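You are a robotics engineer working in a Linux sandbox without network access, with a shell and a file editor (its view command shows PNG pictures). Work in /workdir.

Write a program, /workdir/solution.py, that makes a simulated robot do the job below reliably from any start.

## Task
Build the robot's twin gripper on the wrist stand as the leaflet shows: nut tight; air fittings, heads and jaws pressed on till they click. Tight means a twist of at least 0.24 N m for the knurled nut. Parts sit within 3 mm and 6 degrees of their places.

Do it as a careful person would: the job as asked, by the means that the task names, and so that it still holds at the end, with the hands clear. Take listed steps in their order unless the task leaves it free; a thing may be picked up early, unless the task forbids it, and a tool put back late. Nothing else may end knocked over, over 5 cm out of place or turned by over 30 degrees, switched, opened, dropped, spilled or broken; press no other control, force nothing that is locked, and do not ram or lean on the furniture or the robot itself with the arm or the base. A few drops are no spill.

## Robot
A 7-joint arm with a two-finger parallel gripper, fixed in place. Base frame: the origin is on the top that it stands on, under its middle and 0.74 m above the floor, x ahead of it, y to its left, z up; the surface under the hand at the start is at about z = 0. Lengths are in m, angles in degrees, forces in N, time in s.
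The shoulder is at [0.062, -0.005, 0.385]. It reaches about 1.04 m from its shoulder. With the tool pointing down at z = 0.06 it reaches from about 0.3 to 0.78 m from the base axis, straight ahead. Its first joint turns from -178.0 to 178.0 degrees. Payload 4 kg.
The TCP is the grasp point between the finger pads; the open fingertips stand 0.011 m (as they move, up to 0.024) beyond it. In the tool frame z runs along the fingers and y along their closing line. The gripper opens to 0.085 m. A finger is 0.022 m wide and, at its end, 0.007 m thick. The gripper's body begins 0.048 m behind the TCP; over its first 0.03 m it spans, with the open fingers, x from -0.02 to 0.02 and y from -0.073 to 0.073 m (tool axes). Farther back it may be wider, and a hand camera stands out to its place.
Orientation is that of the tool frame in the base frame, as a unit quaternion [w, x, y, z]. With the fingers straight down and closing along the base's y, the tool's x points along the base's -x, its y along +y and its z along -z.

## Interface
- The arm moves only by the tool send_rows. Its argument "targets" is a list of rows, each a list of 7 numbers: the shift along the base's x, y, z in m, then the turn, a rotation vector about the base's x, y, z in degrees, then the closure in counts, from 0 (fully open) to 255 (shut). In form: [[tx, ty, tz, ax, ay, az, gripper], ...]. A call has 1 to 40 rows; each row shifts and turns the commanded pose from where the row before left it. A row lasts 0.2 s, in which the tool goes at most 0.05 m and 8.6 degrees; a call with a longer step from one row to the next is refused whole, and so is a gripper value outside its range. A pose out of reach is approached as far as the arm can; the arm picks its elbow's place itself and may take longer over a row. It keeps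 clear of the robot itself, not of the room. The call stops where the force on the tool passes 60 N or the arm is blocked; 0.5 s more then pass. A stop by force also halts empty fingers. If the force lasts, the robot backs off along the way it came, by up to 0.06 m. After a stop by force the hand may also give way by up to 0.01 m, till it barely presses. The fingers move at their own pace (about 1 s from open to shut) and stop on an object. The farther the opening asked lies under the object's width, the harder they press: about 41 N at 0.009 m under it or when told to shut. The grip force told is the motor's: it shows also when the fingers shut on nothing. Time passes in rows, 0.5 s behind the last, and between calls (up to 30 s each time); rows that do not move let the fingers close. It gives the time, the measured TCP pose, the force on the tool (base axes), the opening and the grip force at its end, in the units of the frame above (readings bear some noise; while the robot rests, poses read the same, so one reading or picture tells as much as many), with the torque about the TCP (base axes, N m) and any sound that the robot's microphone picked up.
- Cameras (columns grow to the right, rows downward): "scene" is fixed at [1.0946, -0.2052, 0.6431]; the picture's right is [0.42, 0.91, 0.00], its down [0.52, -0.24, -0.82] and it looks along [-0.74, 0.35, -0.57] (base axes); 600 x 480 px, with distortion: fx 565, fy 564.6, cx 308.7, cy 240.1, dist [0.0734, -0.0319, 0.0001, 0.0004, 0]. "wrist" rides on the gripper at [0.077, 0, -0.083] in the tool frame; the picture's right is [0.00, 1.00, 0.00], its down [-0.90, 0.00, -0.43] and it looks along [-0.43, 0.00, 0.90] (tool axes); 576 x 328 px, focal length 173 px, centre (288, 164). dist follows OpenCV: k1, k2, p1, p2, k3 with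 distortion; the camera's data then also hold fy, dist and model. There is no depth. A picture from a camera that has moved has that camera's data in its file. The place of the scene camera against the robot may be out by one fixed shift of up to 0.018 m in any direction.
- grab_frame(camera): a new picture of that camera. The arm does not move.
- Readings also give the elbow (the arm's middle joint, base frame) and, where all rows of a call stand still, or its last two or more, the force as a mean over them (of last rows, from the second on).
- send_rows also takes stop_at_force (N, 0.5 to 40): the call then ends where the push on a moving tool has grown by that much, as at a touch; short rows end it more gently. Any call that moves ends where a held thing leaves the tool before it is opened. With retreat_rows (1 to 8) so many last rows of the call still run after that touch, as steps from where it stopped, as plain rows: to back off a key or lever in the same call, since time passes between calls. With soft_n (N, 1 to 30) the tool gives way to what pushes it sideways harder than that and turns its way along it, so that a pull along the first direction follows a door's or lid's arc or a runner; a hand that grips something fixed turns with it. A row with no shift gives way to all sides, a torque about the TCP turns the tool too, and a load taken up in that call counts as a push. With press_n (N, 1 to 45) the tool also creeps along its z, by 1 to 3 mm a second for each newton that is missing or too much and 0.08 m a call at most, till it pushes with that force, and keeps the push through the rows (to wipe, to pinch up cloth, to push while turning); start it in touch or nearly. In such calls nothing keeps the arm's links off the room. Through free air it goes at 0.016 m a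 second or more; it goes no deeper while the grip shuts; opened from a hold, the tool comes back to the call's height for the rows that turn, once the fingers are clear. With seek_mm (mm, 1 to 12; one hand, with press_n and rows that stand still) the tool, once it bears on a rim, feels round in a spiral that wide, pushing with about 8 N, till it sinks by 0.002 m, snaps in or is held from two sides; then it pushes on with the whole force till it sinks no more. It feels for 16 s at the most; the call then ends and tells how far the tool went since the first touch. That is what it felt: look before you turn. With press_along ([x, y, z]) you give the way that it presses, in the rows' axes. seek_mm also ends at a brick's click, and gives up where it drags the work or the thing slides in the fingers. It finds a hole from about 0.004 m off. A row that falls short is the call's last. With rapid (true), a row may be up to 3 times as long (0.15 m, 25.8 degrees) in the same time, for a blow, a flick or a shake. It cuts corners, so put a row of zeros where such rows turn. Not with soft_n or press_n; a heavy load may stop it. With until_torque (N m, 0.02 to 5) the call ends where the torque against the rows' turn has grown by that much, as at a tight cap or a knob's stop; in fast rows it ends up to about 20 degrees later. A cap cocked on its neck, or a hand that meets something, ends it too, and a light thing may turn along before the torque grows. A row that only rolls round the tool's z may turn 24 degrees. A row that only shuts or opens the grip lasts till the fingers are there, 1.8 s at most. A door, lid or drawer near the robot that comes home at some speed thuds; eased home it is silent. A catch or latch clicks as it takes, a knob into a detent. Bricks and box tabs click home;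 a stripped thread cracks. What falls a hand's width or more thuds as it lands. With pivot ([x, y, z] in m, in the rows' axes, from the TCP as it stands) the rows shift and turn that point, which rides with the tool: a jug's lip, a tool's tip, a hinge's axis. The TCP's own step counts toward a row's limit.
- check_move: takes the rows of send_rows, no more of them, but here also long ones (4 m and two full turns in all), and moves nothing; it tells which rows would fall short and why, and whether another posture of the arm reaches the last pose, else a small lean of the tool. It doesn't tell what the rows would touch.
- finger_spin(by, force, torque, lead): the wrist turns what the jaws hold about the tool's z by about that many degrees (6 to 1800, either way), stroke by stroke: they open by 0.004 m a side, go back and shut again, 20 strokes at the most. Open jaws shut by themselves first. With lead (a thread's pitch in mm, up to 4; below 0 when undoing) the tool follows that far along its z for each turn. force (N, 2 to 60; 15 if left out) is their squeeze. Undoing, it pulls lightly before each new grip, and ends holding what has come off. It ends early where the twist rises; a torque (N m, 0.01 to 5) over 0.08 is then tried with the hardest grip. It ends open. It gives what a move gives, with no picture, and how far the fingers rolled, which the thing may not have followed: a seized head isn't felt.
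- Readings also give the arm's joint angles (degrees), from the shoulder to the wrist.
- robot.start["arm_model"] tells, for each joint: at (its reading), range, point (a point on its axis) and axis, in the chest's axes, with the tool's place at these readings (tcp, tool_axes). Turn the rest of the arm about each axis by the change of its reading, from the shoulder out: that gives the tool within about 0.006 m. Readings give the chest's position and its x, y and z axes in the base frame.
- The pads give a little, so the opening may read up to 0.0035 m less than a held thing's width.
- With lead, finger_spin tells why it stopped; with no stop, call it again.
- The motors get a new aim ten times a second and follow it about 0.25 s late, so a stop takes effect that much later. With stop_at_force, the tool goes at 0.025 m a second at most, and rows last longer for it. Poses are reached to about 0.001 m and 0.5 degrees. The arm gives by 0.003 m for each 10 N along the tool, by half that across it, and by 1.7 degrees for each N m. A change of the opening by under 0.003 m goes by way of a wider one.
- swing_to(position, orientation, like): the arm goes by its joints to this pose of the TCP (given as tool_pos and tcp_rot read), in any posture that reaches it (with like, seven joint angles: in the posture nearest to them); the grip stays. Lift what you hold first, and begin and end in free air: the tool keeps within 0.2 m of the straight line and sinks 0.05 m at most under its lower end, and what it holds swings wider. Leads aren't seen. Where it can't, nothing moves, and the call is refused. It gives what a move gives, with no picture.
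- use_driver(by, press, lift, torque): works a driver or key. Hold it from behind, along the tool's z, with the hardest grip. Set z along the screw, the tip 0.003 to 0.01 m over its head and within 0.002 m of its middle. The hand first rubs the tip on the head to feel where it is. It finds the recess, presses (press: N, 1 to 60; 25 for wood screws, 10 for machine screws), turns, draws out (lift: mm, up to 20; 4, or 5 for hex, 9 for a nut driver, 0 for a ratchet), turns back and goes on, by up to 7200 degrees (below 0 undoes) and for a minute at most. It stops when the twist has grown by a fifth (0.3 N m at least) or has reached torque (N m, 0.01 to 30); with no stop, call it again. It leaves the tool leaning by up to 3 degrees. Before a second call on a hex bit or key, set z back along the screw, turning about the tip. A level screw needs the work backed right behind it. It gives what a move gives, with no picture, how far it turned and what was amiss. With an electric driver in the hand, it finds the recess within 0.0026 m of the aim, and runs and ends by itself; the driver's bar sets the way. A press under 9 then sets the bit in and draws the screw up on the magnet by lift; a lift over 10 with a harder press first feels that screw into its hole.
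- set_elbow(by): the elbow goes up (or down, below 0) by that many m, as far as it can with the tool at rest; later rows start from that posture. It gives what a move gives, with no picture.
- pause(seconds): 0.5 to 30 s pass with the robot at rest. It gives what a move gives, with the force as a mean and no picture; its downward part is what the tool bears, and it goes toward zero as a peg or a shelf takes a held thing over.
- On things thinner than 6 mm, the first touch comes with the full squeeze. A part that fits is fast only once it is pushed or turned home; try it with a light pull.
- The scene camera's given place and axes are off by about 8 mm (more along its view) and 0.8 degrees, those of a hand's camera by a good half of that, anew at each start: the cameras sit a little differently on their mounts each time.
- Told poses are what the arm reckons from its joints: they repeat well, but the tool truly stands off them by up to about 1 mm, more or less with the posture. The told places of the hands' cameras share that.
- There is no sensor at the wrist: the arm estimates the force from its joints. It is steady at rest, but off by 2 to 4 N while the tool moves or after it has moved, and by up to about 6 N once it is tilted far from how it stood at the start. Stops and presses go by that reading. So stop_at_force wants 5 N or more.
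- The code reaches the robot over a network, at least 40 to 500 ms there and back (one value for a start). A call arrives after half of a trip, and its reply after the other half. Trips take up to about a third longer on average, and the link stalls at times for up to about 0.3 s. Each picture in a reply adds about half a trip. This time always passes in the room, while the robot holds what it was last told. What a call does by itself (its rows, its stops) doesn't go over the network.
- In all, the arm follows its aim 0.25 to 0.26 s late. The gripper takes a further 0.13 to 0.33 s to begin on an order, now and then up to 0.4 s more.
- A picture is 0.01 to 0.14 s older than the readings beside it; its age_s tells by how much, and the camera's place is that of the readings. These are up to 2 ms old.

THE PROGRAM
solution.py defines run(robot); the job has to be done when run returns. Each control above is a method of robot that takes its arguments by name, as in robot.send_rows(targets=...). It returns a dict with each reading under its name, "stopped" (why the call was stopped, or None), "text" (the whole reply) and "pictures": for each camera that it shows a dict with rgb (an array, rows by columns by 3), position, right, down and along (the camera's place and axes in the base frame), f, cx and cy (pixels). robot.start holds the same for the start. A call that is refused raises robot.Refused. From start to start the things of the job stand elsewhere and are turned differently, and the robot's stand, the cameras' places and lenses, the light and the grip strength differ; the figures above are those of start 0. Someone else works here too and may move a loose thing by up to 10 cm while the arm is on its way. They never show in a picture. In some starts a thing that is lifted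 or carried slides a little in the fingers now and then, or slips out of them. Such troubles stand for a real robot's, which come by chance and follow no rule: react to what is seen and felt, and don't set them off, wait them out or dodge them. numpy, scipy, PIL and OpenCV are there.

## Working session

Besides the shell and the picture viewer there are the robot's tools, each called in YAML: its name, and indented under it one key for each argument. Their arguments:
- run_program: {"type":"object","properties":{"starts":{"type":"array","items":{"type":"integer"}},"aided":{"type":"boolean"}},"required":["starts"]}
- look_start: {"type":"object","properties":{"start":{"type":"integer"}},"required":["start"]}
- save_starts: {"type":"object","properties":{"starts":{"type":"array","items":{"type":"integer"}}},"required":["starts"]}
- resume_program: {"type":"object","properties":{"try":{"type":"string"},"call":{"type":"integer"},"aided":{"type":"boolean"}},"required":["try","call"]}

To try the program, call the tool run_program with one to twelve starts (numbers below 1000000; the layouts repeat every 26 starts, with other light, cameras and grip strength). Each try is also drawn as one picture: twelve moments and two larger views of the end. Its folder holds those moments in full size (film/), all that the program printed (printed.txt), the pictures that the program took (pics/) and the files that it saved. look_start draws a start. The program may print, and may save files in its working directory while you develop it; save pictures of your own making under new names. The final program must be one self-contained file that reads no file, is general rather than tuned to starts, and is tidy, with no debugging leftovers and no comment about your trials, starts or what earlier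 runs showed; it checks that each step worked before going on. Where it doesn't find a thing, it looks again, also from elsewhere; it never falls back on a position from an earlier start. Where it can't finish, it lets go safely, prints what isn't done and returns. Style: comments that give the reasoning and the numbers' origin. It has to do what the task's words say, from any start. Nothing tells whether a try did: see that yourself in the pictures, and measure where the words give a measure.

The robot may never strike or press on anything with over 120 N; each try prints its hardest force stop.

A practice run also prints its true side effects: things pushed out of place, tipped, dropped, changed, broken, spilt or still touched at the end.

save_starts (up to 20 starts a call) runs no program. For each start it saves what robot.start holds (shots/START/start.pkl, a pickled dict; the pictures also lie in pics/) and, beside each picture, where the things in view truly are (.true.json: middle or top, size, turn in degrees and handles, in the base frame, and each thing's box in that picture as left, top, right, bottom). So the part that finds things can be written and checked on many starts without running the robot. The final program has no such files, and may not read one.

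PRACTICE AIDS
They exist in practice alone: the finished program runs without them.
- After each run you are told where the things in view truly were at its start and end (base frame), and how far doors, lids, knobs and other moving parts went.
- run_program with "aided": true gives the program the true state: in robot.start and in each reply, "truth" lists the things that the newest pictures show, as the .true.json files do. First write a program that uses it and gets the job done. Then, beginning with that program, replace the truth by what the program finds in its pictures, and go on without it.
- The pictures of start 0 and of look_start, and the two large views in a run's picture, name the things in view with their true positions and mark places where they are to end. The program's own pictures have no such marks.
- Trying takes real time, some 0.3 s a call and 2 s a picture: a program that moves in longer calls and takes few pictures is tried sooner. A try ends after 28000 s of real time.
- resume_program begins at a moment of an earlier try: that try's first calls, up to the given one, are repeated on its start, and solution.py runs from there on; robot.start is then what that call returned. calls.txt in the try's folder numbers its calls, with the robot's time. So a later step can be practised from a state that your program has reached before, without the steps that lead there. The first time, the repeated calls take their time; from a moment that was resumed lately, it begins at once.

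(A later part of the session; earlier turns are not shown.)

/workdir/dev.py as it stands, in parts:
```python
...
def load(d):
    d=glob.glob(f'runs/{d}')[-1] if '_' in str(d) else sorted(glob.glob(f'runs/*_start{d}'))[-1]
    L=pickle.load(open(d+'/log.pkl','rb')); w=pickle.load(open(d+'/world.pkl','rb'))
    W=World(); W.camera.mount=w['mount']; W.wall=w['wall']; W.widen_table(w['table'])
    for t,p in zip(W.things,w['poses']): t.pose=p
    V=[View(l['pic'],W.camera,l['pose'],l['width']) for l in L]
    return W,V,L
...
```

```bash
cd /workdir && cat src/10_geometry.py src/t_full.py dev.py kin.py ed.py summ.py; cat src/20_shapes.py | sed -n 150,236p
```

```text
"""Builds the twin gripper on the wrist stand, in the order of the leaflet.

Everything on the table is known by its shape alone. The hand camera finds each
thing by its colours, then fits its edges. The same shapes serve to plan grasps
and paths that touch nothing else. Every step is checked by what the robot
feels, hears and sees; a part that has been moved or has slipped out is looked
for again, stood up if need be, and fitted anew.

Lengths are in m and angles in degrees, except that shapes are written in mm.
Poses are 4 x 4 matrices.
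"""
import contextlib
import copy
import itertools
from dataclasses import dataclass, field
from functools import cached_property, lru_cache, partial

import cv2
import numpy as np
from scipy.spatial import ConvexHull
from scipy.spatial.distance import cdist
from scipy.spatial.transform import Rotation

MM = 0.001
UP = np.array([0.0, 0.0, 1.0])
norm = np.linalg.norm


class Trouble(Exception):
    """Something went wrong that another try may mend; the message says what."""


class Stuck(Exception):
    """There is no way to go on; the message says why."""


# ---------------------------------------------------------------- geometry

def shift(x=0.0, y=0.0, z=0.0):
    pose = np.eye(4)
    pose[:3, 3] = x, y, z
    return pose


def turn(axis, degrees):
    i, j = {"x": (1, 2), "y": (2, 0), "z": (0, 1)}[axis]
    cos, sin = np.cos(np.radians(degrees)), np.sin(np.radians(degrees))
    pose = np.eye(4)
    pose[i, i], pose[i, j], pose[j, i], pose[j, j] = cos, -sin, sin, cos
    return pose


def twist(offset, rotation_vector):
    pose = shift(*offset)
    pose[:3, :3] = cv2.Rodrigues(np.radians(np.array(rotation_vector, float)))[0]
    return pose


def inverse(pose):
    back = np.eye(4)
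    back[:3, :3] = pose[:3, :3].T
    back[:3, 3] = -pose[:3, 3] @ pose[:3, :3]
    return back


def moved(pose, points):
    return points @ pose[:3, :3].T + pose[:3, 3]


def step_between(a, b):
    """The shift and the rotation vector, both in base axes, from pose a to pose b."""
    rotation = Rotation.from_matrix(b[:3, :3] @ a[:3, :3].T)
    return b[:3, 3] - a[:3, 3], rotation.as_rotvec(degrees=True)


def nudged(pose, offset, rotation_vector=(0, 0, 0)):
    """The pose shifted, and turned about its own origin, in base axes."""
    result = twist(pose[:3, 3] + offset, rotation_vector)
    result[:3, :3] = result[:3, :3] @ pose[:3, :3]
    return result


def alike(a, b, distance, degrees):
    """Whether two poses are within this distance and this angle of each other."""
    offset, rotation = step_between(a, b)
    return norm(offset) < distance and norm(rotation) < degrees


def bearing(vector):
    return np.degrees(np.arctan2(vector[1], vector[0]))


def wrapped(degrees):
    return (degrees + 180) % 360 - 180


def angle_of(cosine):
    return np.degrees(np.arccos(np.clip(cosine, -1, 1)))




import pickle, time, os, traceback, json
def run(robot):
    cfg=json.load(open('/workdir/cfg.json'))
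    LOG=[]; st=dict(calls=0,t=0,truth=None); out=open('log.txt','w',buffering=1)
    np.set_printoptions(precision=1,suppress=True,linewidth=200)
    def say(*a): print(f"[{st['calls']} {st['t']:.0f}s]",*a,file=out)
    class R:
        start=robot.start; Refused=robot.Refused
        def __getattr__(s,name):
            def f(**k):
                r=getattr(robot,name)(**k); st['calls']+=1; st['t']=r.get('t',st['t'])
                if st['t']>cfg.get('cap',2500): raise KeyboardInterrupt
                if name=='grab_frame': st['truth']=r.get('truth')
                if r.get('stopped') or r.get('heard'): say('  *',name,{a:b for a,b in k.items() if a!='targets'},r.get('stopped'),r.get('heard'))
                return r
            return f
    def terr(part,pose=None):
        pose=part.pose if pose is None else pose
        ts=[t for t in st['truth'] or [] if t['name']==part.kind.name]
        if not ts or pose is None: return None
        m=moved(pose,part.kind.shape.middle); t=min(ts,key=lambda t:norm(t['centre']-m)); p=part.kind.period
        return (m-t['centre'])*1000, (0 if p==15 else round(float((bearing(pose[:,0])-t['yaw']+p/2)%p-p/2),1))
    def save(name):
        W=s.world
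        pickle.dump(dict(mount=W.camera.mount,poses=[t.pose for t in W.things],seated=[t.seated for t in W.things],done=[t.done for t in W.things],table=W.table_corners,wall=W.wall,closure=s.arm.closure,aim=s.arm.aim,calls=st['calls']),open(name,'wb'))
    global DEBUG
    def DEBUG(tag,*a):
        if not isinstance(tag,str): return
        arm=s.arm
        if tag=='step':
            save(f"ck_{st['calls']}.pkl"); say('STEP',a[0].kind.name,'cpu',round(time.process_time()))
            if a[0].kind.name==cfg.get('until'): raise KeyboardInterrupt
        elif tag=='confirm':
            part,was,plan=a; G=was@plan.hold.frame@plan.hold.tool
            say('confirm v%d'%(len(LOG)-1),part.kind.name,was[:3,3]*1000,'moved',None if part.pose is None else (part.pose-was)[:3,3]*1000,'err',terr(part),f'cost {plan.cost:.1f} lean {lean_of(G):.0f} spin {stance_of(G)[5]:.0f} seat {plan.to_seat} w{plan.hold.grip.width} off{plan.hold.grip.frame[0,3]*1000:.0f} pitch {plan.pitch}')
        elif tag=='closed': say('closed',round(arm.opening*1000,1),a[1],'F',arm.force)
        elif tag=='grasped': say('grasped v%d'%(len(LOG)-1),a[1][2]*[1000,1000,1],round(a[1][3],2),'err',terr(a[0],arm.pose@s.in_hand)); arm_drop(a[0])
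        elif tag=='held': say('held v%d'%(len(LOG)-1),a[1][2]*[1000,1000,1],round(a[1][3],2),'SLID' if s.in_hand is a[2][1] else '',a[2][2]*[1000,1000,1],round(a[2][3],2),'err',terr(a[0],arm.pose@s.in_hand))
        elif tag=='seat': say('seat v%d'%(len(LOG)-1),a[1]*[1000,1000,1000,1],round(a[2],2),'held err',terr(a[0]))
        elif tag in('push','pressed'): say(tag,(arm.pose-a[1])[:3,3]*1000,'aim',(arm.aim-a[1])[:3,3]*1000,'F',arm.force,arm.sounds,round(arm.opening*1000,1))
        elif tag=='height': say('height v%d'%(len(LOG)-1),a[1]*1000,round(a[2],2),'err',terr(a[0]))
        elif tag=='recovered': p=a[0].pose; say('recovered v%d'%(len(LOG)-1),a[0].kind.name,a[1],None if p is None else (p[:3,3]*1000,'up',p[2,:3].round(2).tolist(),'flat',a[0].kind.lies_flat(p),'err',terr(a[0])),'cpu',round(time.process_time()))
        elif tag=='text': say('text',a[0][:700].replace('\n',' | '))
        else: say(tag,*a)
    rng=np.random.default_rng(int(abs(robot.start['tool_pos'][0])*1e4+abs(robot.start['tool_pos'][1])*1e7)); dropped={}
    def arm_drop(part):
        st['drop']=None
        if rng.random()<cfg.get('drop',0)/(1+3*dropped.get(part,0)): st['drop']=int(rng.integers(3,28)); dropped[part]=dropped.get(part,0)+1
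    follow0=Arm.follow
    def follow(arm,poses,**g):
        n=st.get('drop')
        if n is None or not s.held or g: return follow0(arm,poses,**g)
        if len(poses)<=n+2: st['drop']=max(n-len(poses),0); return follow0(arm,poses,**g)
        st['drop']=None; path=[arm.aim]+poses[:min(n+3,40)]; c=int((FULL_OPENING-min(arm.opening+.012,.085))/OPENING_PER_COUNT)
        rows=[[*map(float,np.concatenate(step_between(a,b))),255 if i<len(path)-4 else c] for i,(a,b) in enumerate(zip(path,path[1:]))]
        arm.note(arm.robot.send_rows(targets=rows)); arm.aim=arm.pose; arm.closure=c
        say('FORCED DROP',s.held.kind.name,(arm.pose@s.in_hand)[:3,3]*1000); arm.text='left the tool'; return 'left the tool'
    Arm.follow=follow
    class F(Fitter):
        def tighten(self,nut):
            return True if cfg.get('notight') else Fitter.tighten(self,nut)
        def view(self):
            v=Fitter.view(self)
            LOG.append(dict(pic=last['pic'],pose=self.arm.pose,width=self.arm.opening,q=self.arm.joints,truth=st['truth'],call=st['calls'],poses=[t.pose for t in self.world.things],in_hand=self.in_hand if self.held else None,held=self.world.things.index(self.held) if self.held else None,mount=self.world.camera.mount))
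            return v
    last={}
    class R2(R):
        def grab_frame(s_,**k):
            r=R.__getattr__(s_,'grab_frame')(**k); last['pic']=r['pictures'][k['camera']]; return r
    import builtins
    global print
    print=lambda *a,**k: builtins.print(*a,**k) if 'file' in k else (say('PRINT',*a),builtins.print(*a))
    s=F(R2())
    try:
        if cfg.get('resume'):
            c=pickle.load(open(cfg['resume'],'rb')); W=s.world
            W.camera.mount=c['mount']; W.wall=c['wall']; W.widen_table(c['table']); s.arm.closure=c['closure']; s.arm.aim=c['aim']; st['calls']=c['calls']
            for t,p,q in zip(W.things,c['poses'],c['seated']): t.pose=p; t.seated=t.done=q
            s.arm.catches=sum(t.seated and t.kind.clicks for t in W.parts)
            s.assemble()
        else: s.survey(); s.assemble()
        say('DONE')
        if cfg.get('poptest'):
            arm=s.arm; jaw=s.world.parts[-1 if rng.random()<.5 else -3]
            tools=[shift(*jaw.pose[:2,3],.16+fingertip(0))@POINTING_DOWN@turn('z',side-bearing(s.world.stand.pose[:,0])) for side in (0,180)]
            tool=min(tools,key=lambda t:abs(stance_of(t)[5])); arm.set_opening(0); s.travel(nudged(tool,UP*.025),UP); arm.sounds=''
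            arm.move([nudged(tool,UP*.003)],.004)
            for d in (2,4,6,8,10):
                arm.move([nudged(tool,UP*-d*MM)],.002); say('poptest',d,arm.force,arm.sounds)
                if arm.sounds: break
            arm.move([nudged(tool,UP*.03)],.006); s.close_catches(jaw); say('poptest end',arm.catches,arm.sounds)
    except KeyboardInterrupt: say('UNTIL')
    except Exception as e: say('FAIL',traceback.format_exc()); builtins.print('FAIL',repr(e))
    finally:
        pickle.dump(LOG,open('log.pkl','wb')); save('world.pkl')
        builtins.print('calls',st['calls'],'t',round(st['t']),'cpu',round(time.process_time()),'seated',sum(p.done for p in s.world.parts),'catches',s.arm.catches,'unheard',len(s.unheard))
from tools import *
import core
from core import *
import glob,time
KINDS={k.name:k for k in vars(core).values() if isinstance(k,Kind)}
def tpose(t): return shift(t['centre'][0],t['centre'][1],t['foot_top_z'][0])@turn('z',t['yaw'])
def truths(L):
    out=[]
    for l in L:
        for t in l['truth'] or []:
            if not any(o['name']==t['name'] and norm(np.array(o['centre'])-t['centre'])<0.004 for o in out): out.append(t)
    return out
def error(kind,pose,T):
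    ts=[t for t in T if t['name']==kind.name]
    if not ts: return None
    m=moved(pose,kind.shape.middle); t=min(ts,key=lambda t:norm(t['centre']-m))
    p=kind.period; return ((m-t['centre'])[:2]*1000).round(1).tolist(), (0 if p==15 else round(float((bearing(pose[:,0])-t['yaw']+p/2)%p-p/2),1))
def overlay(view,items,scale=2,gamma=.6):
    im=Image.fromarray(((view.image/255.).clip(0,1)**gamma*255).astype('u1'));im=im.resize((im.width*scale,im.height*scale),Image.BICUBIC);D=ImageDraw.Draw(im)
    for i,(sh,T) in enumerate(items):
        s=Sighting(view,sh,lambda x:inverse(view.pose)@T,[o for j,o in enumerate(items) if j!=i])
        k=s.edge_points(None)
        for u in (view.pixels(moved(s.place(0),sh.edges[k]))+.5)*scale: D.point([u[0],u[1]],fill=(255,0,0))
    return im
def load(d):
    d=glob.glob(f'runs/{d}')[-1] if '_' in str(d) else sorted(glob.glob(f'runs/*_start{d}'))[-1]
    L=pickle.load(open(d+'/log.pkl','rb')); w=pickle.load(open(d+'/world.pkl','rb'))
    W=World(); W.camera.mount=w['mount']; W.wall=w['wall']; W.widen_table(w['table'])
    for t,p in zip(W.things,w['poses']): t.pose=p
    V=[View(l['pic'],W.camera,l['pose'],l['width']) for l in L]
    return W,V,L
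def around(view,items,p,half=60,scale=3):
    u=view.pixels(moved(inverse(view.pose),np.array(p)))
    im=overlay(view,items,scale); return im.crop([int(scale*x) for x in (u[0]-half,u[1]-half,u[0]+half,u[1]+half)])
def state(d,i):
    """world as it was at view i of a full run"""
    d=glob.glob(f'runs/{d}')[-1] if '_' in str(d) else sorted(glob.glob(f'runs/*_start{d}'))[-1]
    L=pickle.load(open(d+'/log.pkl','rb')); w=pickle.load(open(d+'/world.pkl','rb'))
    W=World(); W.camera.mount=w['mount']; W.wall=w['wall']; W.widen_table(w['table'])
    for t,p in zip(W.things,L[i]['poses']): t.pose=p
    for p in W.parts: p.seated=p.pose is not None and norm((p.pose-W.stand.pose@p.seat)[:3,3])<.012
    return W,L
def vw(W,l): return View(l['pic'],W.camera,l['pose'],l['width'])
def show(W,l,scale=2): return overlay(vw(W,l),[(t.kind.shape,t.pose) for t in W.known() if t.kind is not MOUNT],scale)
from tools import *
from core import *
def chain(start):
    m=start['arm_model']; at=np.array(m['at']); P=np.array(m['point'])+start['chest position']; A=np.array(m['axis']); A/=norm(A,axis=1)[:,None]
    T0=shift(*(np.array(m['tcp'])+start['chest position'])); T0[:3,:3]=Rotation.from_matrix(np.array(m['tool_axes']).T).as_matrix()
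    def fk(q):
        T=np.eye(4); ps=[];ax=[]
        for i in range(7):
            ps.append(moved(T,P[i])); ax.append(T[:3,:3]@A[i])
            T=T@shift(*P[i])@twist((0,0,0),A[i]*(q[i]-at[i]))@shift(*-P[i])
        T=T@T0; ps=np.array(ps); ax=np.array(ax)
        return T,np.vstack([np.cross(ax,T[:3,3]-ps).T,ax.T]),ps
    return fk
if __name__=='__main__':
  for s in (0,1):
    st=pickle.load(open(f'shots/{s}/start.pkl','rb')); fk=chain(st)
    L=pickle.load(open(f'runs/011_start{s}/log.pkl','rb'))
    for a,b in zip(L,L[1:]):
        q=np.array(a['q']); T=fk(q)[0]; d,r=step_between(a['pose'],b['pose'])
        for i in range(90):
            q=q+np.degrees(np.linalg.pinv(fk(q)[1])@np.r_[d,np.radians(r)]/90)
        print(q.round(1),b['q'])
def sub(fn,a,b,cnt=1):
    fn='/workdir/src/'+fn; s=open(fn).read(); assert a in s,(fn,a); open(fn,'w').write(s.replace(a,b,cnt))
def between(fn,a,b,new):
    fn='/workdir/src/'+fn; s=open(fn).read(); i=s.index(a); j=s.index(b,i) if b else len(s); open(fn,'w').write(s[:i]+new+s[j:])
import sys,re,glob,numpy as np,collections
G=collections.defaultdict(list); S=collections.defaultdict(list); Hh=collections.defaultdict(list); HH=collections.defaultdict(list)
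def nums(s): return [float(x) for x in re.findall(r'-?\d+\.?\d*(?:e-?\d+)?',s)]
for d in sorted(sum([glob.glob(f'runs/{a}*') for a in sys.argv[1:]],[])):
    try: lines=open(d+'/log.txt').read().split('\n')
    except: continue
    name='';ev=[];pushes=0
    for l in lines:
        b=l[l.find(']')+2:]; t=l[1:l.find(']')]
        if m:=re.match(r'confirm v\d+ ([a-z ]+?) \[',b): name=m[1]
        sh=name.replace('gripper ','').replace('vee ','')
        if m:=re.match(r'grasped v(\d+) \[(.*?)\] ([\d.]+) err (.*)',b):
            e=nums(m[4])[:3] or [0,0,0]; G[name].append((float(m[3]),np.hypot(*e[:2]),abs(nums(m[2])[1])))
            if np.hypot(*e[:2])>2 or float(m[3])<.45: ev.append(f'grasped v{m[1]} {sh} sh{m[3]} e{e}')
        if m:=re.match(r'held v(\d+) \[(.*?)\] ([\d.]+) (SLID)? ?\[(.*?)\] ([\d.]+) err (.*)',b):
            e=nums(m[7])[:3] or [0,0,0]; HH[name].append((float(m[3]),np.hypot(*e[:2]),abs(e[2])))
            if m[4] or np.hypot(*e[:2])>2 or abs(e[2])>2.5: ev.append(f'held v{m[1]} {sh} {m[4] or ""} {nums(m[5])} {m[3]}/{m[6]} e{e}')
        if m:=re.match(r'seat v(\d+) \[(.*?)\] ([\d.]+)',b):
            S[name].append(float(m[3])); pushes=0
            if float(m[3])<.55 or np.hypot(*nums(m[2])[:2])>2: ev.append(f'seat v{m[1]} {sh} {nums(m[2])} {m[3]}')
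        if m:=re.match(r'height v(\d+) \[(.*?)\] ([\d.]+)',b): Hh[name].append(float(m[3]))
        if b.startswith('push'):
            pushes+=1
            if pushes==5 and 'nut' not in name or pushes==7: ev.append(f'[{t}] hard {sh}')
        if b.startswith('pressed'): ev.append(f'[{t}] pressed {sh} {nums(b)[2]}')
        if 'pop' in b and '*' in b: ev.append(f'[{t}] POP {sh}')
        if '*' in b and 'stopped' in b and 'as much as was asked' not in b and 'left the tool' not in b: ev.append(f'[{t}] {b[:150]}')
        if b.startswith(('PRINT T','FAIL','UNTIL','PRINT G')) and 'slipped' not in b: ev.append(f'[{t}] '+b.replace('PRINT Trying again: the ','')[:60])
        if 'left the tool' in b or b.startswith('FORCED'): ev.append(f'[{t}] DROP {sh}')
        if m:=re.match(r'recovered v(\d+) ([a-z ]+?) (\d) (.*) cpu',b):
            n=nums(m[4].replace('np.float64','')); ev.append(f'rec v{m[1]} #{m[3]} '+(f'{np.round(n[:3]).astype(int).tolist()} up{n[5]} {"" if "True" in m[4] else "TILT"} e{n[6:9]}' if n else 'None'))
    print(d[5:],'|','; '.join(ev))
for k in G: print(f'{k:20} grasp share min {min(x[0] for x in G[k]):.2f} med {np.median([x[0] for x in G[k]]):.2f} err {np.median([x[1] for x in G[k]]):.1f} | held min {min(x[0] for x in HH[k]):.2f} err {np.median([x[1] for x in HH[k]]):.1f} | seat {min(S[k] or [0]):.2f} | height min {min(Hh[k] or [0]):.2f} med {np.median(Hh[k] or [0]):.2f}')
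def bar_shape():
    pieces = [("steel", block(254, 44, 0, 12, cut=6))]
    for colour, x in (("blue", -69.6), ("orange", 69.6)):
        pieces += [(colour, block(42.4, 44.2, -0.1, 12.1, x)),
                   tenon(16, 28, 12, 21, 2, np.sign(x) * 69)]
    holes = ((4.15, -113), (8.2, -31), (5.45, 0), (6.2, 31), (4.15, 113))
    return Shape(pieces + [bore(radius, 12, x) for radius, x in holes], 3)


def washer_shape():
    return Shape([("black", lathe((14.6, 0), (14.6, 10))), bore(6, 0), bore(6, 10)], 2)


def nut_shape():
    return Shape([("brass", lathe((10, 0), (10, 9))), ("brass", lathe((17.5, 9), (17.5, 22))),
                  bore(5.4, 0), bore(5.4, 22)], 2)


def fitting_shape():
    """Stem, hexagon (taken as round, as its turn doesn't matter), barrel and cap."""
    return Shape([("brass", lathe((3, 0), (3, 11))), ("brass", lathe((8.2, 11), (8.2, 21.6))),
                  ("brass", lathe((7, 21.6), (7, 33))), ("teal", lathe((7.6, 33), (7.6, 37))),
                  bore(2.9, 37)], 1.5)


def head_shape(colour):
    pieces = [(colour, block(42, 84, 0, 31, cut=3) + block(42, 82, 0, 32, cut=3)),
              ("black", block(22.8, 76, 32, 34)), ("hole", block(17, 29, -0.1, 0.1))]
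    for y in (-28, 28):
        pieces += [("steel", block(28, 24, 34, 44.2, y=y)), tenon(14, 8.3, 44.2, 55, 1.3, y=y)]
    return Shape(pieces, 2.5)


def jaw_shape(colour):
    """A foot and, above it, two wedges that leave a vee on either side."""
    wedge = [(0, 4.4), (10.4, 9), (14, 9), (14, -9), (10.4, -9), (0, -4.4)]
    return Shape([(colour, block(28, 18, 0, 18)), ("hole", block(15, 9, -0.1, 0.1))]
                 + [(colour, prism([(side * x, y) for x, y in wedge], 18, 44))
                    for side in (-1, 1)], 2)


def mount_shape():
    """What carries the arm, in the base frame: pedestal, plate, the arm's foot and a post."""
    return Shape([("black", lathe((110, 0), (110, 70))),
                  ("black", block(220, 347, 68, 102, 10, 42.5)),
                  ("white", lathe((52, 100), (52, 400), x=60)),
                  ("black", lathe((46, 100), (46, 112), x=-60, y=160)),
                  ("blue", lathe((30, 100), (30, 900), x=-60, y=160))], 8)


def fingertip(opening):
    """How far the fingertips stand beyond the TCP: each swings on a link 57.1 mm long."""
    return 0.011 + np.sqrt(0.0571 ** 2 - (opening / 2 - 0.0049) ** 2) - 0.0435


@lru_cache(maxsize=None)
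def _hand(opening, whole):
    half, tip = opening / 2, fingertip(opening * MM) / MM
    swing = np.arctan2(44, 37) - np.arctan2(tip + 32.5, half - 4.9)
    knuckle = 30.6 + 32 * np.cos(-0.19 - swing), -83.5 + 32 * np.sin(-0.19 - swing)
    # Outlines of one finger in the tool's y and z, each with its half width in x.
    finger = [(11, [(half, tip), (half + 7, tip), (half + 11, tip - 10), (half + 13, tip - 37.5),
                    (half, tip - 37.5)]),
              (13.5, [(half + 1, tip - 37), (half + 14, tip - 37), (half + 31, tip - 47),
                      (half + 31, tip - 57), (half + 1, tip - 50)]),
              (19.5, [(half + 2, tip - 39), (half + 13, tip - 39), (half + 31, tip - 52),
                      (knuckle[0] + 8, knuckle[1] + 4), (knuckle[0] + 8, knuckle[1] - 8),
                      (20, -92), (7, -77)])]
    pieces = [[(x, side * y, z) for y, z in outline for x in (-depth, depth)]
              for side in (-1, 1) for depth, outline in finger]
    pieces.append(block(76, 76, -90, -60, cut=16))             # palm
    if whole:
        pieces += [lathe((46, -330), (46, -85), sides=8),      # gripper body and wrist
                   block(74, 36, -128, -82, x=67),             # hand camera
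                   block(50, 100, -175, -132, x=58),           # the arm's own camera
                   block(30, 40, -132, -83, x=-44)]            # plug
    return Shape([("black", piece) for piece in pieces], 12) if whole else Solid(pieces)


def hand(opening, whole=True):
    """The hand in the tool frame, from the given sizes and from pictures of it.

    Unless whole, only as much of it as the hand camera sees.
    """
    return _hand(int(round(opening / MM)), whole)
```

```bash
cd /workdir && export OMP_NUM_THREADS=1 && ls runs | tail -30 && grep -c swing_to runs/02*/calls.txt | grep -v ':0'; python - <<'E'
import pickle,glob,numpy as np
np.set_printoptions(precision=0,suppress=True,linewidth=200)
for s in range(26):
    st=pickle.load(open(f'shots/{s}/start.pkl','rb')); print(s,np.array(st['joint angles']),np.array(st['tool_pos'])*1000)
E
grep -n swing runs/024_start176/calls.txt
```

```text
020_start152
020_start153
020_start154
020_start155
021_start156
021_start157
021_start158
021_start159
021_start160
021_start161
021_start162
021_start163
021_start164
021_start165
021_start166
021_start167
022_start158
023_start158
024_start168
024_start169
024_start170
024_start171
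024_start172
024_start173
024_start174
024_start175
024_start176
024_start177
024_start178
024_start179
runs/020_start153/calls.txt:2
runs/021_start157/calls.txt:1
runs/021_start158/calls.txt:1
runs/021_start161/calls.txt:2
runs/021_start165/calls.txt:1
runs/022_start158/calls.txt:1
runs/023_start158/calls.txt:1
runs/024_start171/calls.txt:1
runs/024_start176/calls.txt:3
0 [  24.   34.   52.   87.  -27.   72. -148.] [540. -64. 325.]
1 [ -9.  24. -46. 103.  20.  61. 136.] [417. 163. 309.]
2 [  27.   31.   49.   83.  -24.   77. -157.] [543. -19. 358.]
3 [  24.   32.   50.   85.  -25.   75. -152.] [541. -49. 345.]
4 [ -48.   18.    4.   99.   -1.   63. -128.] [ 320. -320.  330.]
5 [ 61.  22.  -8.  96.   3.  63. 111.] [232. 397. 322.]
6 [-25.  24. -56.  93.  21.  74. 146.] [455.  97. 380.]
7 [ 38.  30. -10.  82.   5.  69. 132.] [420. 345. 331.]
8 [ 51.  30.  -9.  88.   5.  63. 119.] [326. 407. 298.]
9 [88. 22. -5. 84.  2. 74. 87.] [ 46. 458. 377.]
10 [ 67.  18.  -3.  89.   1.  73. 110.] [215. 404. 382.]
11 [ 52.  24.  -6.  85.   2.  72. 122.] [318. 386. 363.]
12 [-20.  40. -54.  86.  33.  72. 142.] [537.  92. 307.]
13 [ -3.  36. -40.  86.  24.  67. 139.] [519. 178. 295.]
14 [ 27.  18. -14. 111.   6.  51. 136.] [351. 231. 280.]
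15 [  20.   36.   51.   90.  -29.   68. -143.] [535. -94. 296.]
16 [ 68.  20.  -5.  90.   2.  70. 106.] [194. 417. 366.]
17 [ -66.   18.    3.   88.   -1.   74. -110.] [ 219. -404.  385.]
18 [ -69.   19.    4.   88.   -1.   73. -107.] [ 199. -415.  384.]
19 [ 62.  20.  -7.  93.   2.  67. 110.] [228. 400. 347.]
20 [  28.   25.   46.   97.  -19.   66. -157.] [490. -26. 325.]
21 [ 14.  39. -28.  72.  18.  73. 139.] [539. 258. 312.]
22 [-92.  22.   4.  93.  -2.  65. -84.] [  30. -444.  331.]
23 [-26.  37. -54.  83.  30.  75. 150.] [542.  39. 336.]
24 [ 60.  16.  -5. 101.   1.  63. 114.] [231. 354. 340.]
25 [-12.  31. -46.  97.  24.  63. 139.] [471. 141. 298.]
196:196 385.1 s swing_to
344:344 805.3 s swing_to
450:450 988.3 s swing_to
```

```bash
cd /workdir && export OMP_NUM_THREADS=1 && python - <<'E'
import pickle,glob,numpy as np
np.set_printoptions(precision=0,suppress=True,linewidth=200)
for d in sorted(glob.glob('runs/02[014]_*')):
    try: L=pickle.load(open(d+'/log.pkl','rb'))
    except: continue
    q=np.array([l['q'] for l in L])
    odd=[(i,l['call'],np.array(l['q'])) for i,l in enumerate(L) if abs(l['q'][4])>70 or l['q'][5]<10]
    if odd: print(d,len(L)); [print('   ',*o) for o in odd[:8]]
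E
```

```text
runs/020_start148 31
    16 97 [-82.  46.   6. 127. -35.   8. -19.]
    18 111 [-82.  46.   7. 127. -35.   9. -18.]
    20 125 [-82.  46.   7. 127. -36.   8. -17.]
    22 139 [-82.  46.   7. 127. -37.   8. -17.]
    24 153 [-82.  46.   7. 127. -38.   8. -16.]
    26 167 [-81.  46.   8. 127. -39.   8. -15.]
    28 181 [-82.  46.   7. 127. -40.   9. -14.]
    30 195 [-81.  46.   8. 127. -40.   9. -13.]
runs/020_start149 450
    21 100 [ 31.  41.  -2. 130.  10.  10.  56.]
    54 296 [  53.   57.   19.  126.   75.   29. -175.]
    431 1900 [-30.  56.   8. 138. -95.  57.  17.]
runs/020_start150 180
    19 123 [  25.   66.   13.  114.   77.   39. -175.]
runs/020_start151 75
    37 200 [-113.   75.  -39.  128.  -58.    9.  172.]
    69 400 [-48.  48.   8. 139. -74.  33.  16.]
runs/020_start152 58
    15 69 [-112.   46.   -2.  127.   11.    7.  -60.]
    42 217 [-135.   46.  -25.  134.   -6.   -8.   65.]
    46 248 [-20.  44.  27. 139.   7. -10. -67.]
runs/020_start153 135
    17 99 [-56.  71.  -8. 129.  76. -49.  26.]
    26 167 [-54.  71.  -6. 130.  76. -51.  26.]
    44 276 [55. 75. -6. 51. 72. 47. 76.]
    48 297 [55. 74. -5. 51. 71. 47. 76.]
    52 318 [55. 74. -4. 51. 71. 46. 76.]
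    75 433 [55. 74. -5. 51. 71. 47. 76.]
    91 519 [54. 75. -7. 51. 74. 48. 75.]
    99 561 [54. 75. -9. 51. 75. 48. 75.]
runs/020_start154 64
    14 62 [ 11.  43.  10. 124. -72.  34. -25.]
    25 127 [ 70.  40.   2. 137. -22.   4. -48.]
    41 209 [ 34.  43.  15. 120.  20. -12. -32.]
    42 211 [ 42.  47.  24. 128.  15. -31. -31.]
    43 213 [ 42.  47.  24. 129.  14. -33. -30.]
    44 223 [ 38.  42.  18. 128.   8. -28. -21.]
runs/020_start155 53
    17 83 [ 44.  43.  17. 118. -38.  -7.   5.]
    18 88 [ 45.  42.  19. 118. -40.  -5.   7.]
    32 179 [ 55.  37.  -6. 136.  26.   8. -50.]
    38 212 [ 41.  39.   7. 134.  47. -11. -34.]
    41 232 [ -4.  49. -18. 114. -52. -12.  64.]
runs/021_start156 74
    28 114 [ 23.  51.  -4. 133. -40.   0.   4.]
    31 131 [ 43.  56. -15. 131. -29.   7. -24.]
    35 149 [  4.  51.   1. 126. -18.   3.  -6.]
    39 165 [ 71.  50.   0. 127.  -4.   3. -24.]
    63 294 [ 91.  49.  -0. 130.  24.   1.  30.]
runs/021_start157 69
    16 65 [ 54.  47.  23. 117. -21.  -5. -20.]
    17 70 [ 56.  44.  27. 117. -21.  -1. -19.]
    38 162 [25. 75. -4. 58. 13. -3. -7.]
    39 166 [25. 87. -7. 36. 13.  7. -5.]
    40 176 [-27.  63.  -1. 129.  76. -50.  16.]
    53 236 [ 90.  51.  29. 131.  51.  10.  32.]
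    54 240 [ 91.  64.  38. 130.  51.  -5.  30.]
    57 257 [ 49.  38.   4. 136. -18.   7. -26.]
runs/021_start158 79
    15 63 [ 43.  36.  -5. 133.  -2.   8.  44.]
    31 139 [-31.  76. -23. 138.  -7.   6. 154.]
    32 152 [-32.  67.  -4. 138.  66. -48.  35.]
    34 168 [ 65.  49.   1. 130. -46.   1.   7.]
runs/021_start159 64
    17 70 [-40.  57.  16. 140.  49.  -1.  -9.]
    24 104 [-53.  51.   2. 122. -15.   6.  34.]
    49 217 [ -1.  50.   5. 137.  31.   2.  -4.]
    53 235 [-80.  52. -15. 136. -45.  -3. -22.]
runs/021_start160 75
    23 103 [ 28.  51.   0. 129.  54.  -0.  46.]
    26 119 [-25.  40.   4. 137. -28.  10.   1.]
    27 123 [-31.  52.  -5. 136. -28.  -4.   1.]
    31 139 [-41.  50.   0. 129. -31.   1.   4.]
    48 237 [-94.  57. -33. 130. -82.   8. 176.]
    73 370 [  8.  37.  14. 128. -57. -19.  14.]
    74 376 [ 25.  33.  35. 127. -75.  -6.  32.]
runs/021_start161 80
    10 41 [ 33.  50.  -8. 135.  11.   4. -42.]
    59 267 [ 13.  49.  -4. 124.  -1.   2.  36.]
    62 283 [ 26.  38.   2. 134.  -8.   8.   4.]
    63 287 [ 24.  49.  -0. 134.  -6.  -3.   6.]
    67 307 [ -5.  60. -15. 110. -70.  18. 151.]
    69 316 [ -5.  43. -12. 128.  68. -14. -13.]
    70 325 [ -11.   45.  -21.  128.   49.   -8. -172.]
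    78 374 [ 64.  38.  20. 125. -73. -16.  24.]
runs/021_start162 59
    17 71 [  8.  51.  -1. 125.  12.   4. -44.]
    20 83 [-34.  40.  -1. 138.   6.   2. -32.]
    21 87 [-32.  52.   2. 138.   7. -10. -31.]
    25 103 [-22.  53. -10. 136.  -3.   4. -32.]
    44 211 [ 34.  38.  -5. 137.  27.   6.  83.]
    45 215 [ 40.  50.   4. 136.  28.  -7.  82.]
    57 288 [ 14.  37.  29. 121. -21.   6. -17.]
runs/021_start163 64
    24 113 [ 16.  51.   0. 126.   6.   3.  64.]
    48 229 [ 90.  38.  -1. 136.   9.   6.  -2.]
    49 233 [ 92.  50.   1. 135.  10.  -5.  -2.]
runs/021_start164 78
    8 33 [ 35.  37.   3. 133. -11.  10.  80.]
    9 37 [ 32.  48.  -0. 133. -11.  -1.  79.]
    16 64 [ 53.  38.   3. 132. -10.  10.  69.]
    17 68 [ 51.  49.  -0. 132. -10.  -2.  69.]
    18 71 [  8.  45.   3. 127. -18.   8.  71.]
    20 87 [ 83.  52.   5. 123. -34.   7. -50.]
    39 195 [-41.  80. -43. 124. -48.  -1. 174.]
    51 268 [ 19.  43. -12. 126. -18. -20.  24.]
runs/021_start165 65
    15 57 [ 70.  49.   3. 122. -15.   9.  14.]
    18 69 [ 56.  82.  17.  51. -25.  -5.   3.]
    20 85 [ 44.  71.  -5. 126.  81. -51.  21.]
    39 185 [ 41.  48.  -1. 125.   6.   7. -65.]
    59 281 [ 95.  49.  -1. 134. -33.   2.  20.]
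    62 306 [ 47.  55.   9. 139.  -1.   5.  23.]
runs/021_start166 59
    57 269 [ 82.  50.   1. 120.  -4.  10. -11.]
runs/021_start167 72
    12 47 [ 28.  36.  -8. 132.  -1.   9.  58.]
    22 95 [ 59.  52.  -4. 123.  30.   6. 102.]
    27 138 [ 77.  47.  -0. 126.   3.   6. -20.]
    30 154 [ 75.  52.  -0. 122.   4.   6. -22.]
    54 278 [ 29.  49.  13. 137.  44.  -7.  34.]
    61 321 [ 98.  50.   1. 124.  -6.   7. -78.]
runs/024_start168 88
    22 87 [  8.  38.   4. 135. -19.   7. -26.]
    23 91 [  4.  50.  -2. 135. -19.  -5. -26.]
    24 94 [-26.  45.   6. 126. -24.   9. -26.]
    28 121 [ 35.  41.  -9. 137.  22.   7. 117.]
    29 125 [ 42.  52.  -1. 137.  23.  -6. 116.]
    47 212 [ 17.  46.  14. 123.   9. -25. -20.]
    48 218 [ 17.  42.  14. 123.  10. -20. -20.]
    73 317 [-32.  50.  -1. 125.   4.   6. -53.]
runs/024_start169 66
    22 103 [ 91.  52.  -3. 120.  18.   8.  -8.]
    43 201 [  4.  49.  -7. 132. -22.  -2. -76.]
runs/024_start170 61
    13 55 [ 66.  49.  -0. 137. -27.  -2.  33.]
    21 88 [ 21.  51.   1. 122.  -6.   7.   6.]
    24 100 [ 52.  39.   1. 134.  -6.   7. -12.]
    25 104 [ 50.  50.  -1. 133.  -6.  -2. -12.]
    30 130 [ 54.  49.  -4. 123.  19.   9. -82.]
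runs/024_start171 92
    18 75 [  1.  44.   7. 128. -30.   9.  -7.]
    20 87 [ 36.  49.  -8. 131. -53.  -1. -41.]
    36 152 [ 25.  39.   4. 132. -14.  10. -29.]
    42 178 [ 40.  50.   3. 136. -12.  -2.  45.]
    50 227 [ -2.  48.   1. 127.  -6.   5. -32.]
    56 253 [ -3.  48.   1. 126. -12.   5.  26.]
    65 293 [ 44.  47.   5. 137. -71. -28. -10.]
    71 328 [ 70.  50.  -4. 124.  27.   7.  59.]
runs/024_start172 67
    16 59 [-27.  48.  -0. 132. -19.  -0.  80.]
    24 94 [ 16.  43.  -5. 124.  32. -22.  -7.]
    25 99 [ 14.  42.  -7. 124.  32. -20.  -7.]
    36 150 [ 22.  48.  -0. 131.  11.   1. -83.]
    59 263 [ 20.  39.  -8. 134. -26.  -2.  54.]
    60 267 [ 17.  51. -13. 132. -23. -12.  53.]
runs/024_start173 87
    25 98 [-58.  54.  -7. 135. -42.   5.   6.]
    75 326 [-100.   37.    2.  139.  -21.    3.   86.]
    76 330 [-105.   50.   -4.  138.  -17.   -9.   87.]
runs/024_start174 83
    18 79 [-32.  54.  -9. 136.   3.   3. -32.]
    57 253 [ 55.  49.   2. 135.  37.   1. -12.]
runs/024_start175 69
    16 71 [ 30.  41.  -4. 130.  16.  10. -83.]
    17 75 [ 32.  51.  -0. 129.  15.  -0. -83.]
    20 90 [ 75.  51.   0. 130.  23.  -1. -99.]
    48 229 [ 40.  56.   6. 136. -62. -44. -19.]
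    58 284 [ 39.  51. -12. 136. -42.  -2. -15.]
runs/024_start176 96
    24 135 [  25.   66.   13.  114.   77.   38. -175.]
    29 167 [ 29.  41.   2. 130.  -8.  -1.   0.]
    30 171 [ 28.  52.   0. 127.  -9.  -8.  -0.]
    31 176 [ 31.  35.   5. 130.  -9.   6.  -1.]
    34 193 [ 53.  42.   0. 131.  82.  25.  17.]
    35 200 [ 17.  42.  -8. 136.  -5. -12.  22.]
    36 208 [ 16.  35.  -8. 135.  -4.  -4.  21.]
    58 305 [ -37.   57.   -9.  139. -104.   44.   22.]
runs/024_start177 67
    15 62 [ 43.  49.   4. 137.  20.   4.   3.]
    23 93 [ 68.  52.  -4. 123.  30.   6.  10.]
    31 128 [ 75.  63.  29. 139.  58.  -2.  -2.]
    44 190 [-80.  60. -18. 137. -36.   8.  -8.]
    52 233 [-78.  70. -39. 138. -70. -13.  10.]
    56 254 [ 24.  49.   0. 132.  22.  -1. -14.]
runs/024_start178 70
    18 74 [-110.   46.    0.  128.   11.    6.  -61.]
    21 101 [ -70.   60.   10.  114.   84.   32. -168.]
    23 121 [-57.  57. -12. 138.  -5.   2. -28.]
    31 153 [-110.   50.    1.  126.  -10.    4.  -10.]
    49 238 [-126.   44.  -13.  135.   42.  -12.   15.]
    54 265 [-18.  44.  30. 139.  20. -10. -80.]
    55 269 [-18.  57.  29. 138.  17. -21. -82.]
    59 291 [-137.   60.  -23.  134.   -9.    3.  -45.]
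runs/024_start179 74
    19 91 [ 36.  38.   2. 131.  -0.   6.  -6.]
    20 95 [ 35.  49.   1. 130.  -0.  -3.  -6.]
    21 98 [ -2.  46.   4. 121.  -8.   9.  -7.]
    24 114 [-26.  46.  -3. 126.  14.   9.  30.]
    26 126 [ 47.  52.  -0. 124.   0.   4. -12.]
    44 210 [ 40.  45.   7. 114.   8. -11. -15.]
    45 216 [ 40.  42.   7. 115.   7.  -9. -14.]
    46 219 [ 40.  42.   7. 115.   7.  -9. -14.]
```

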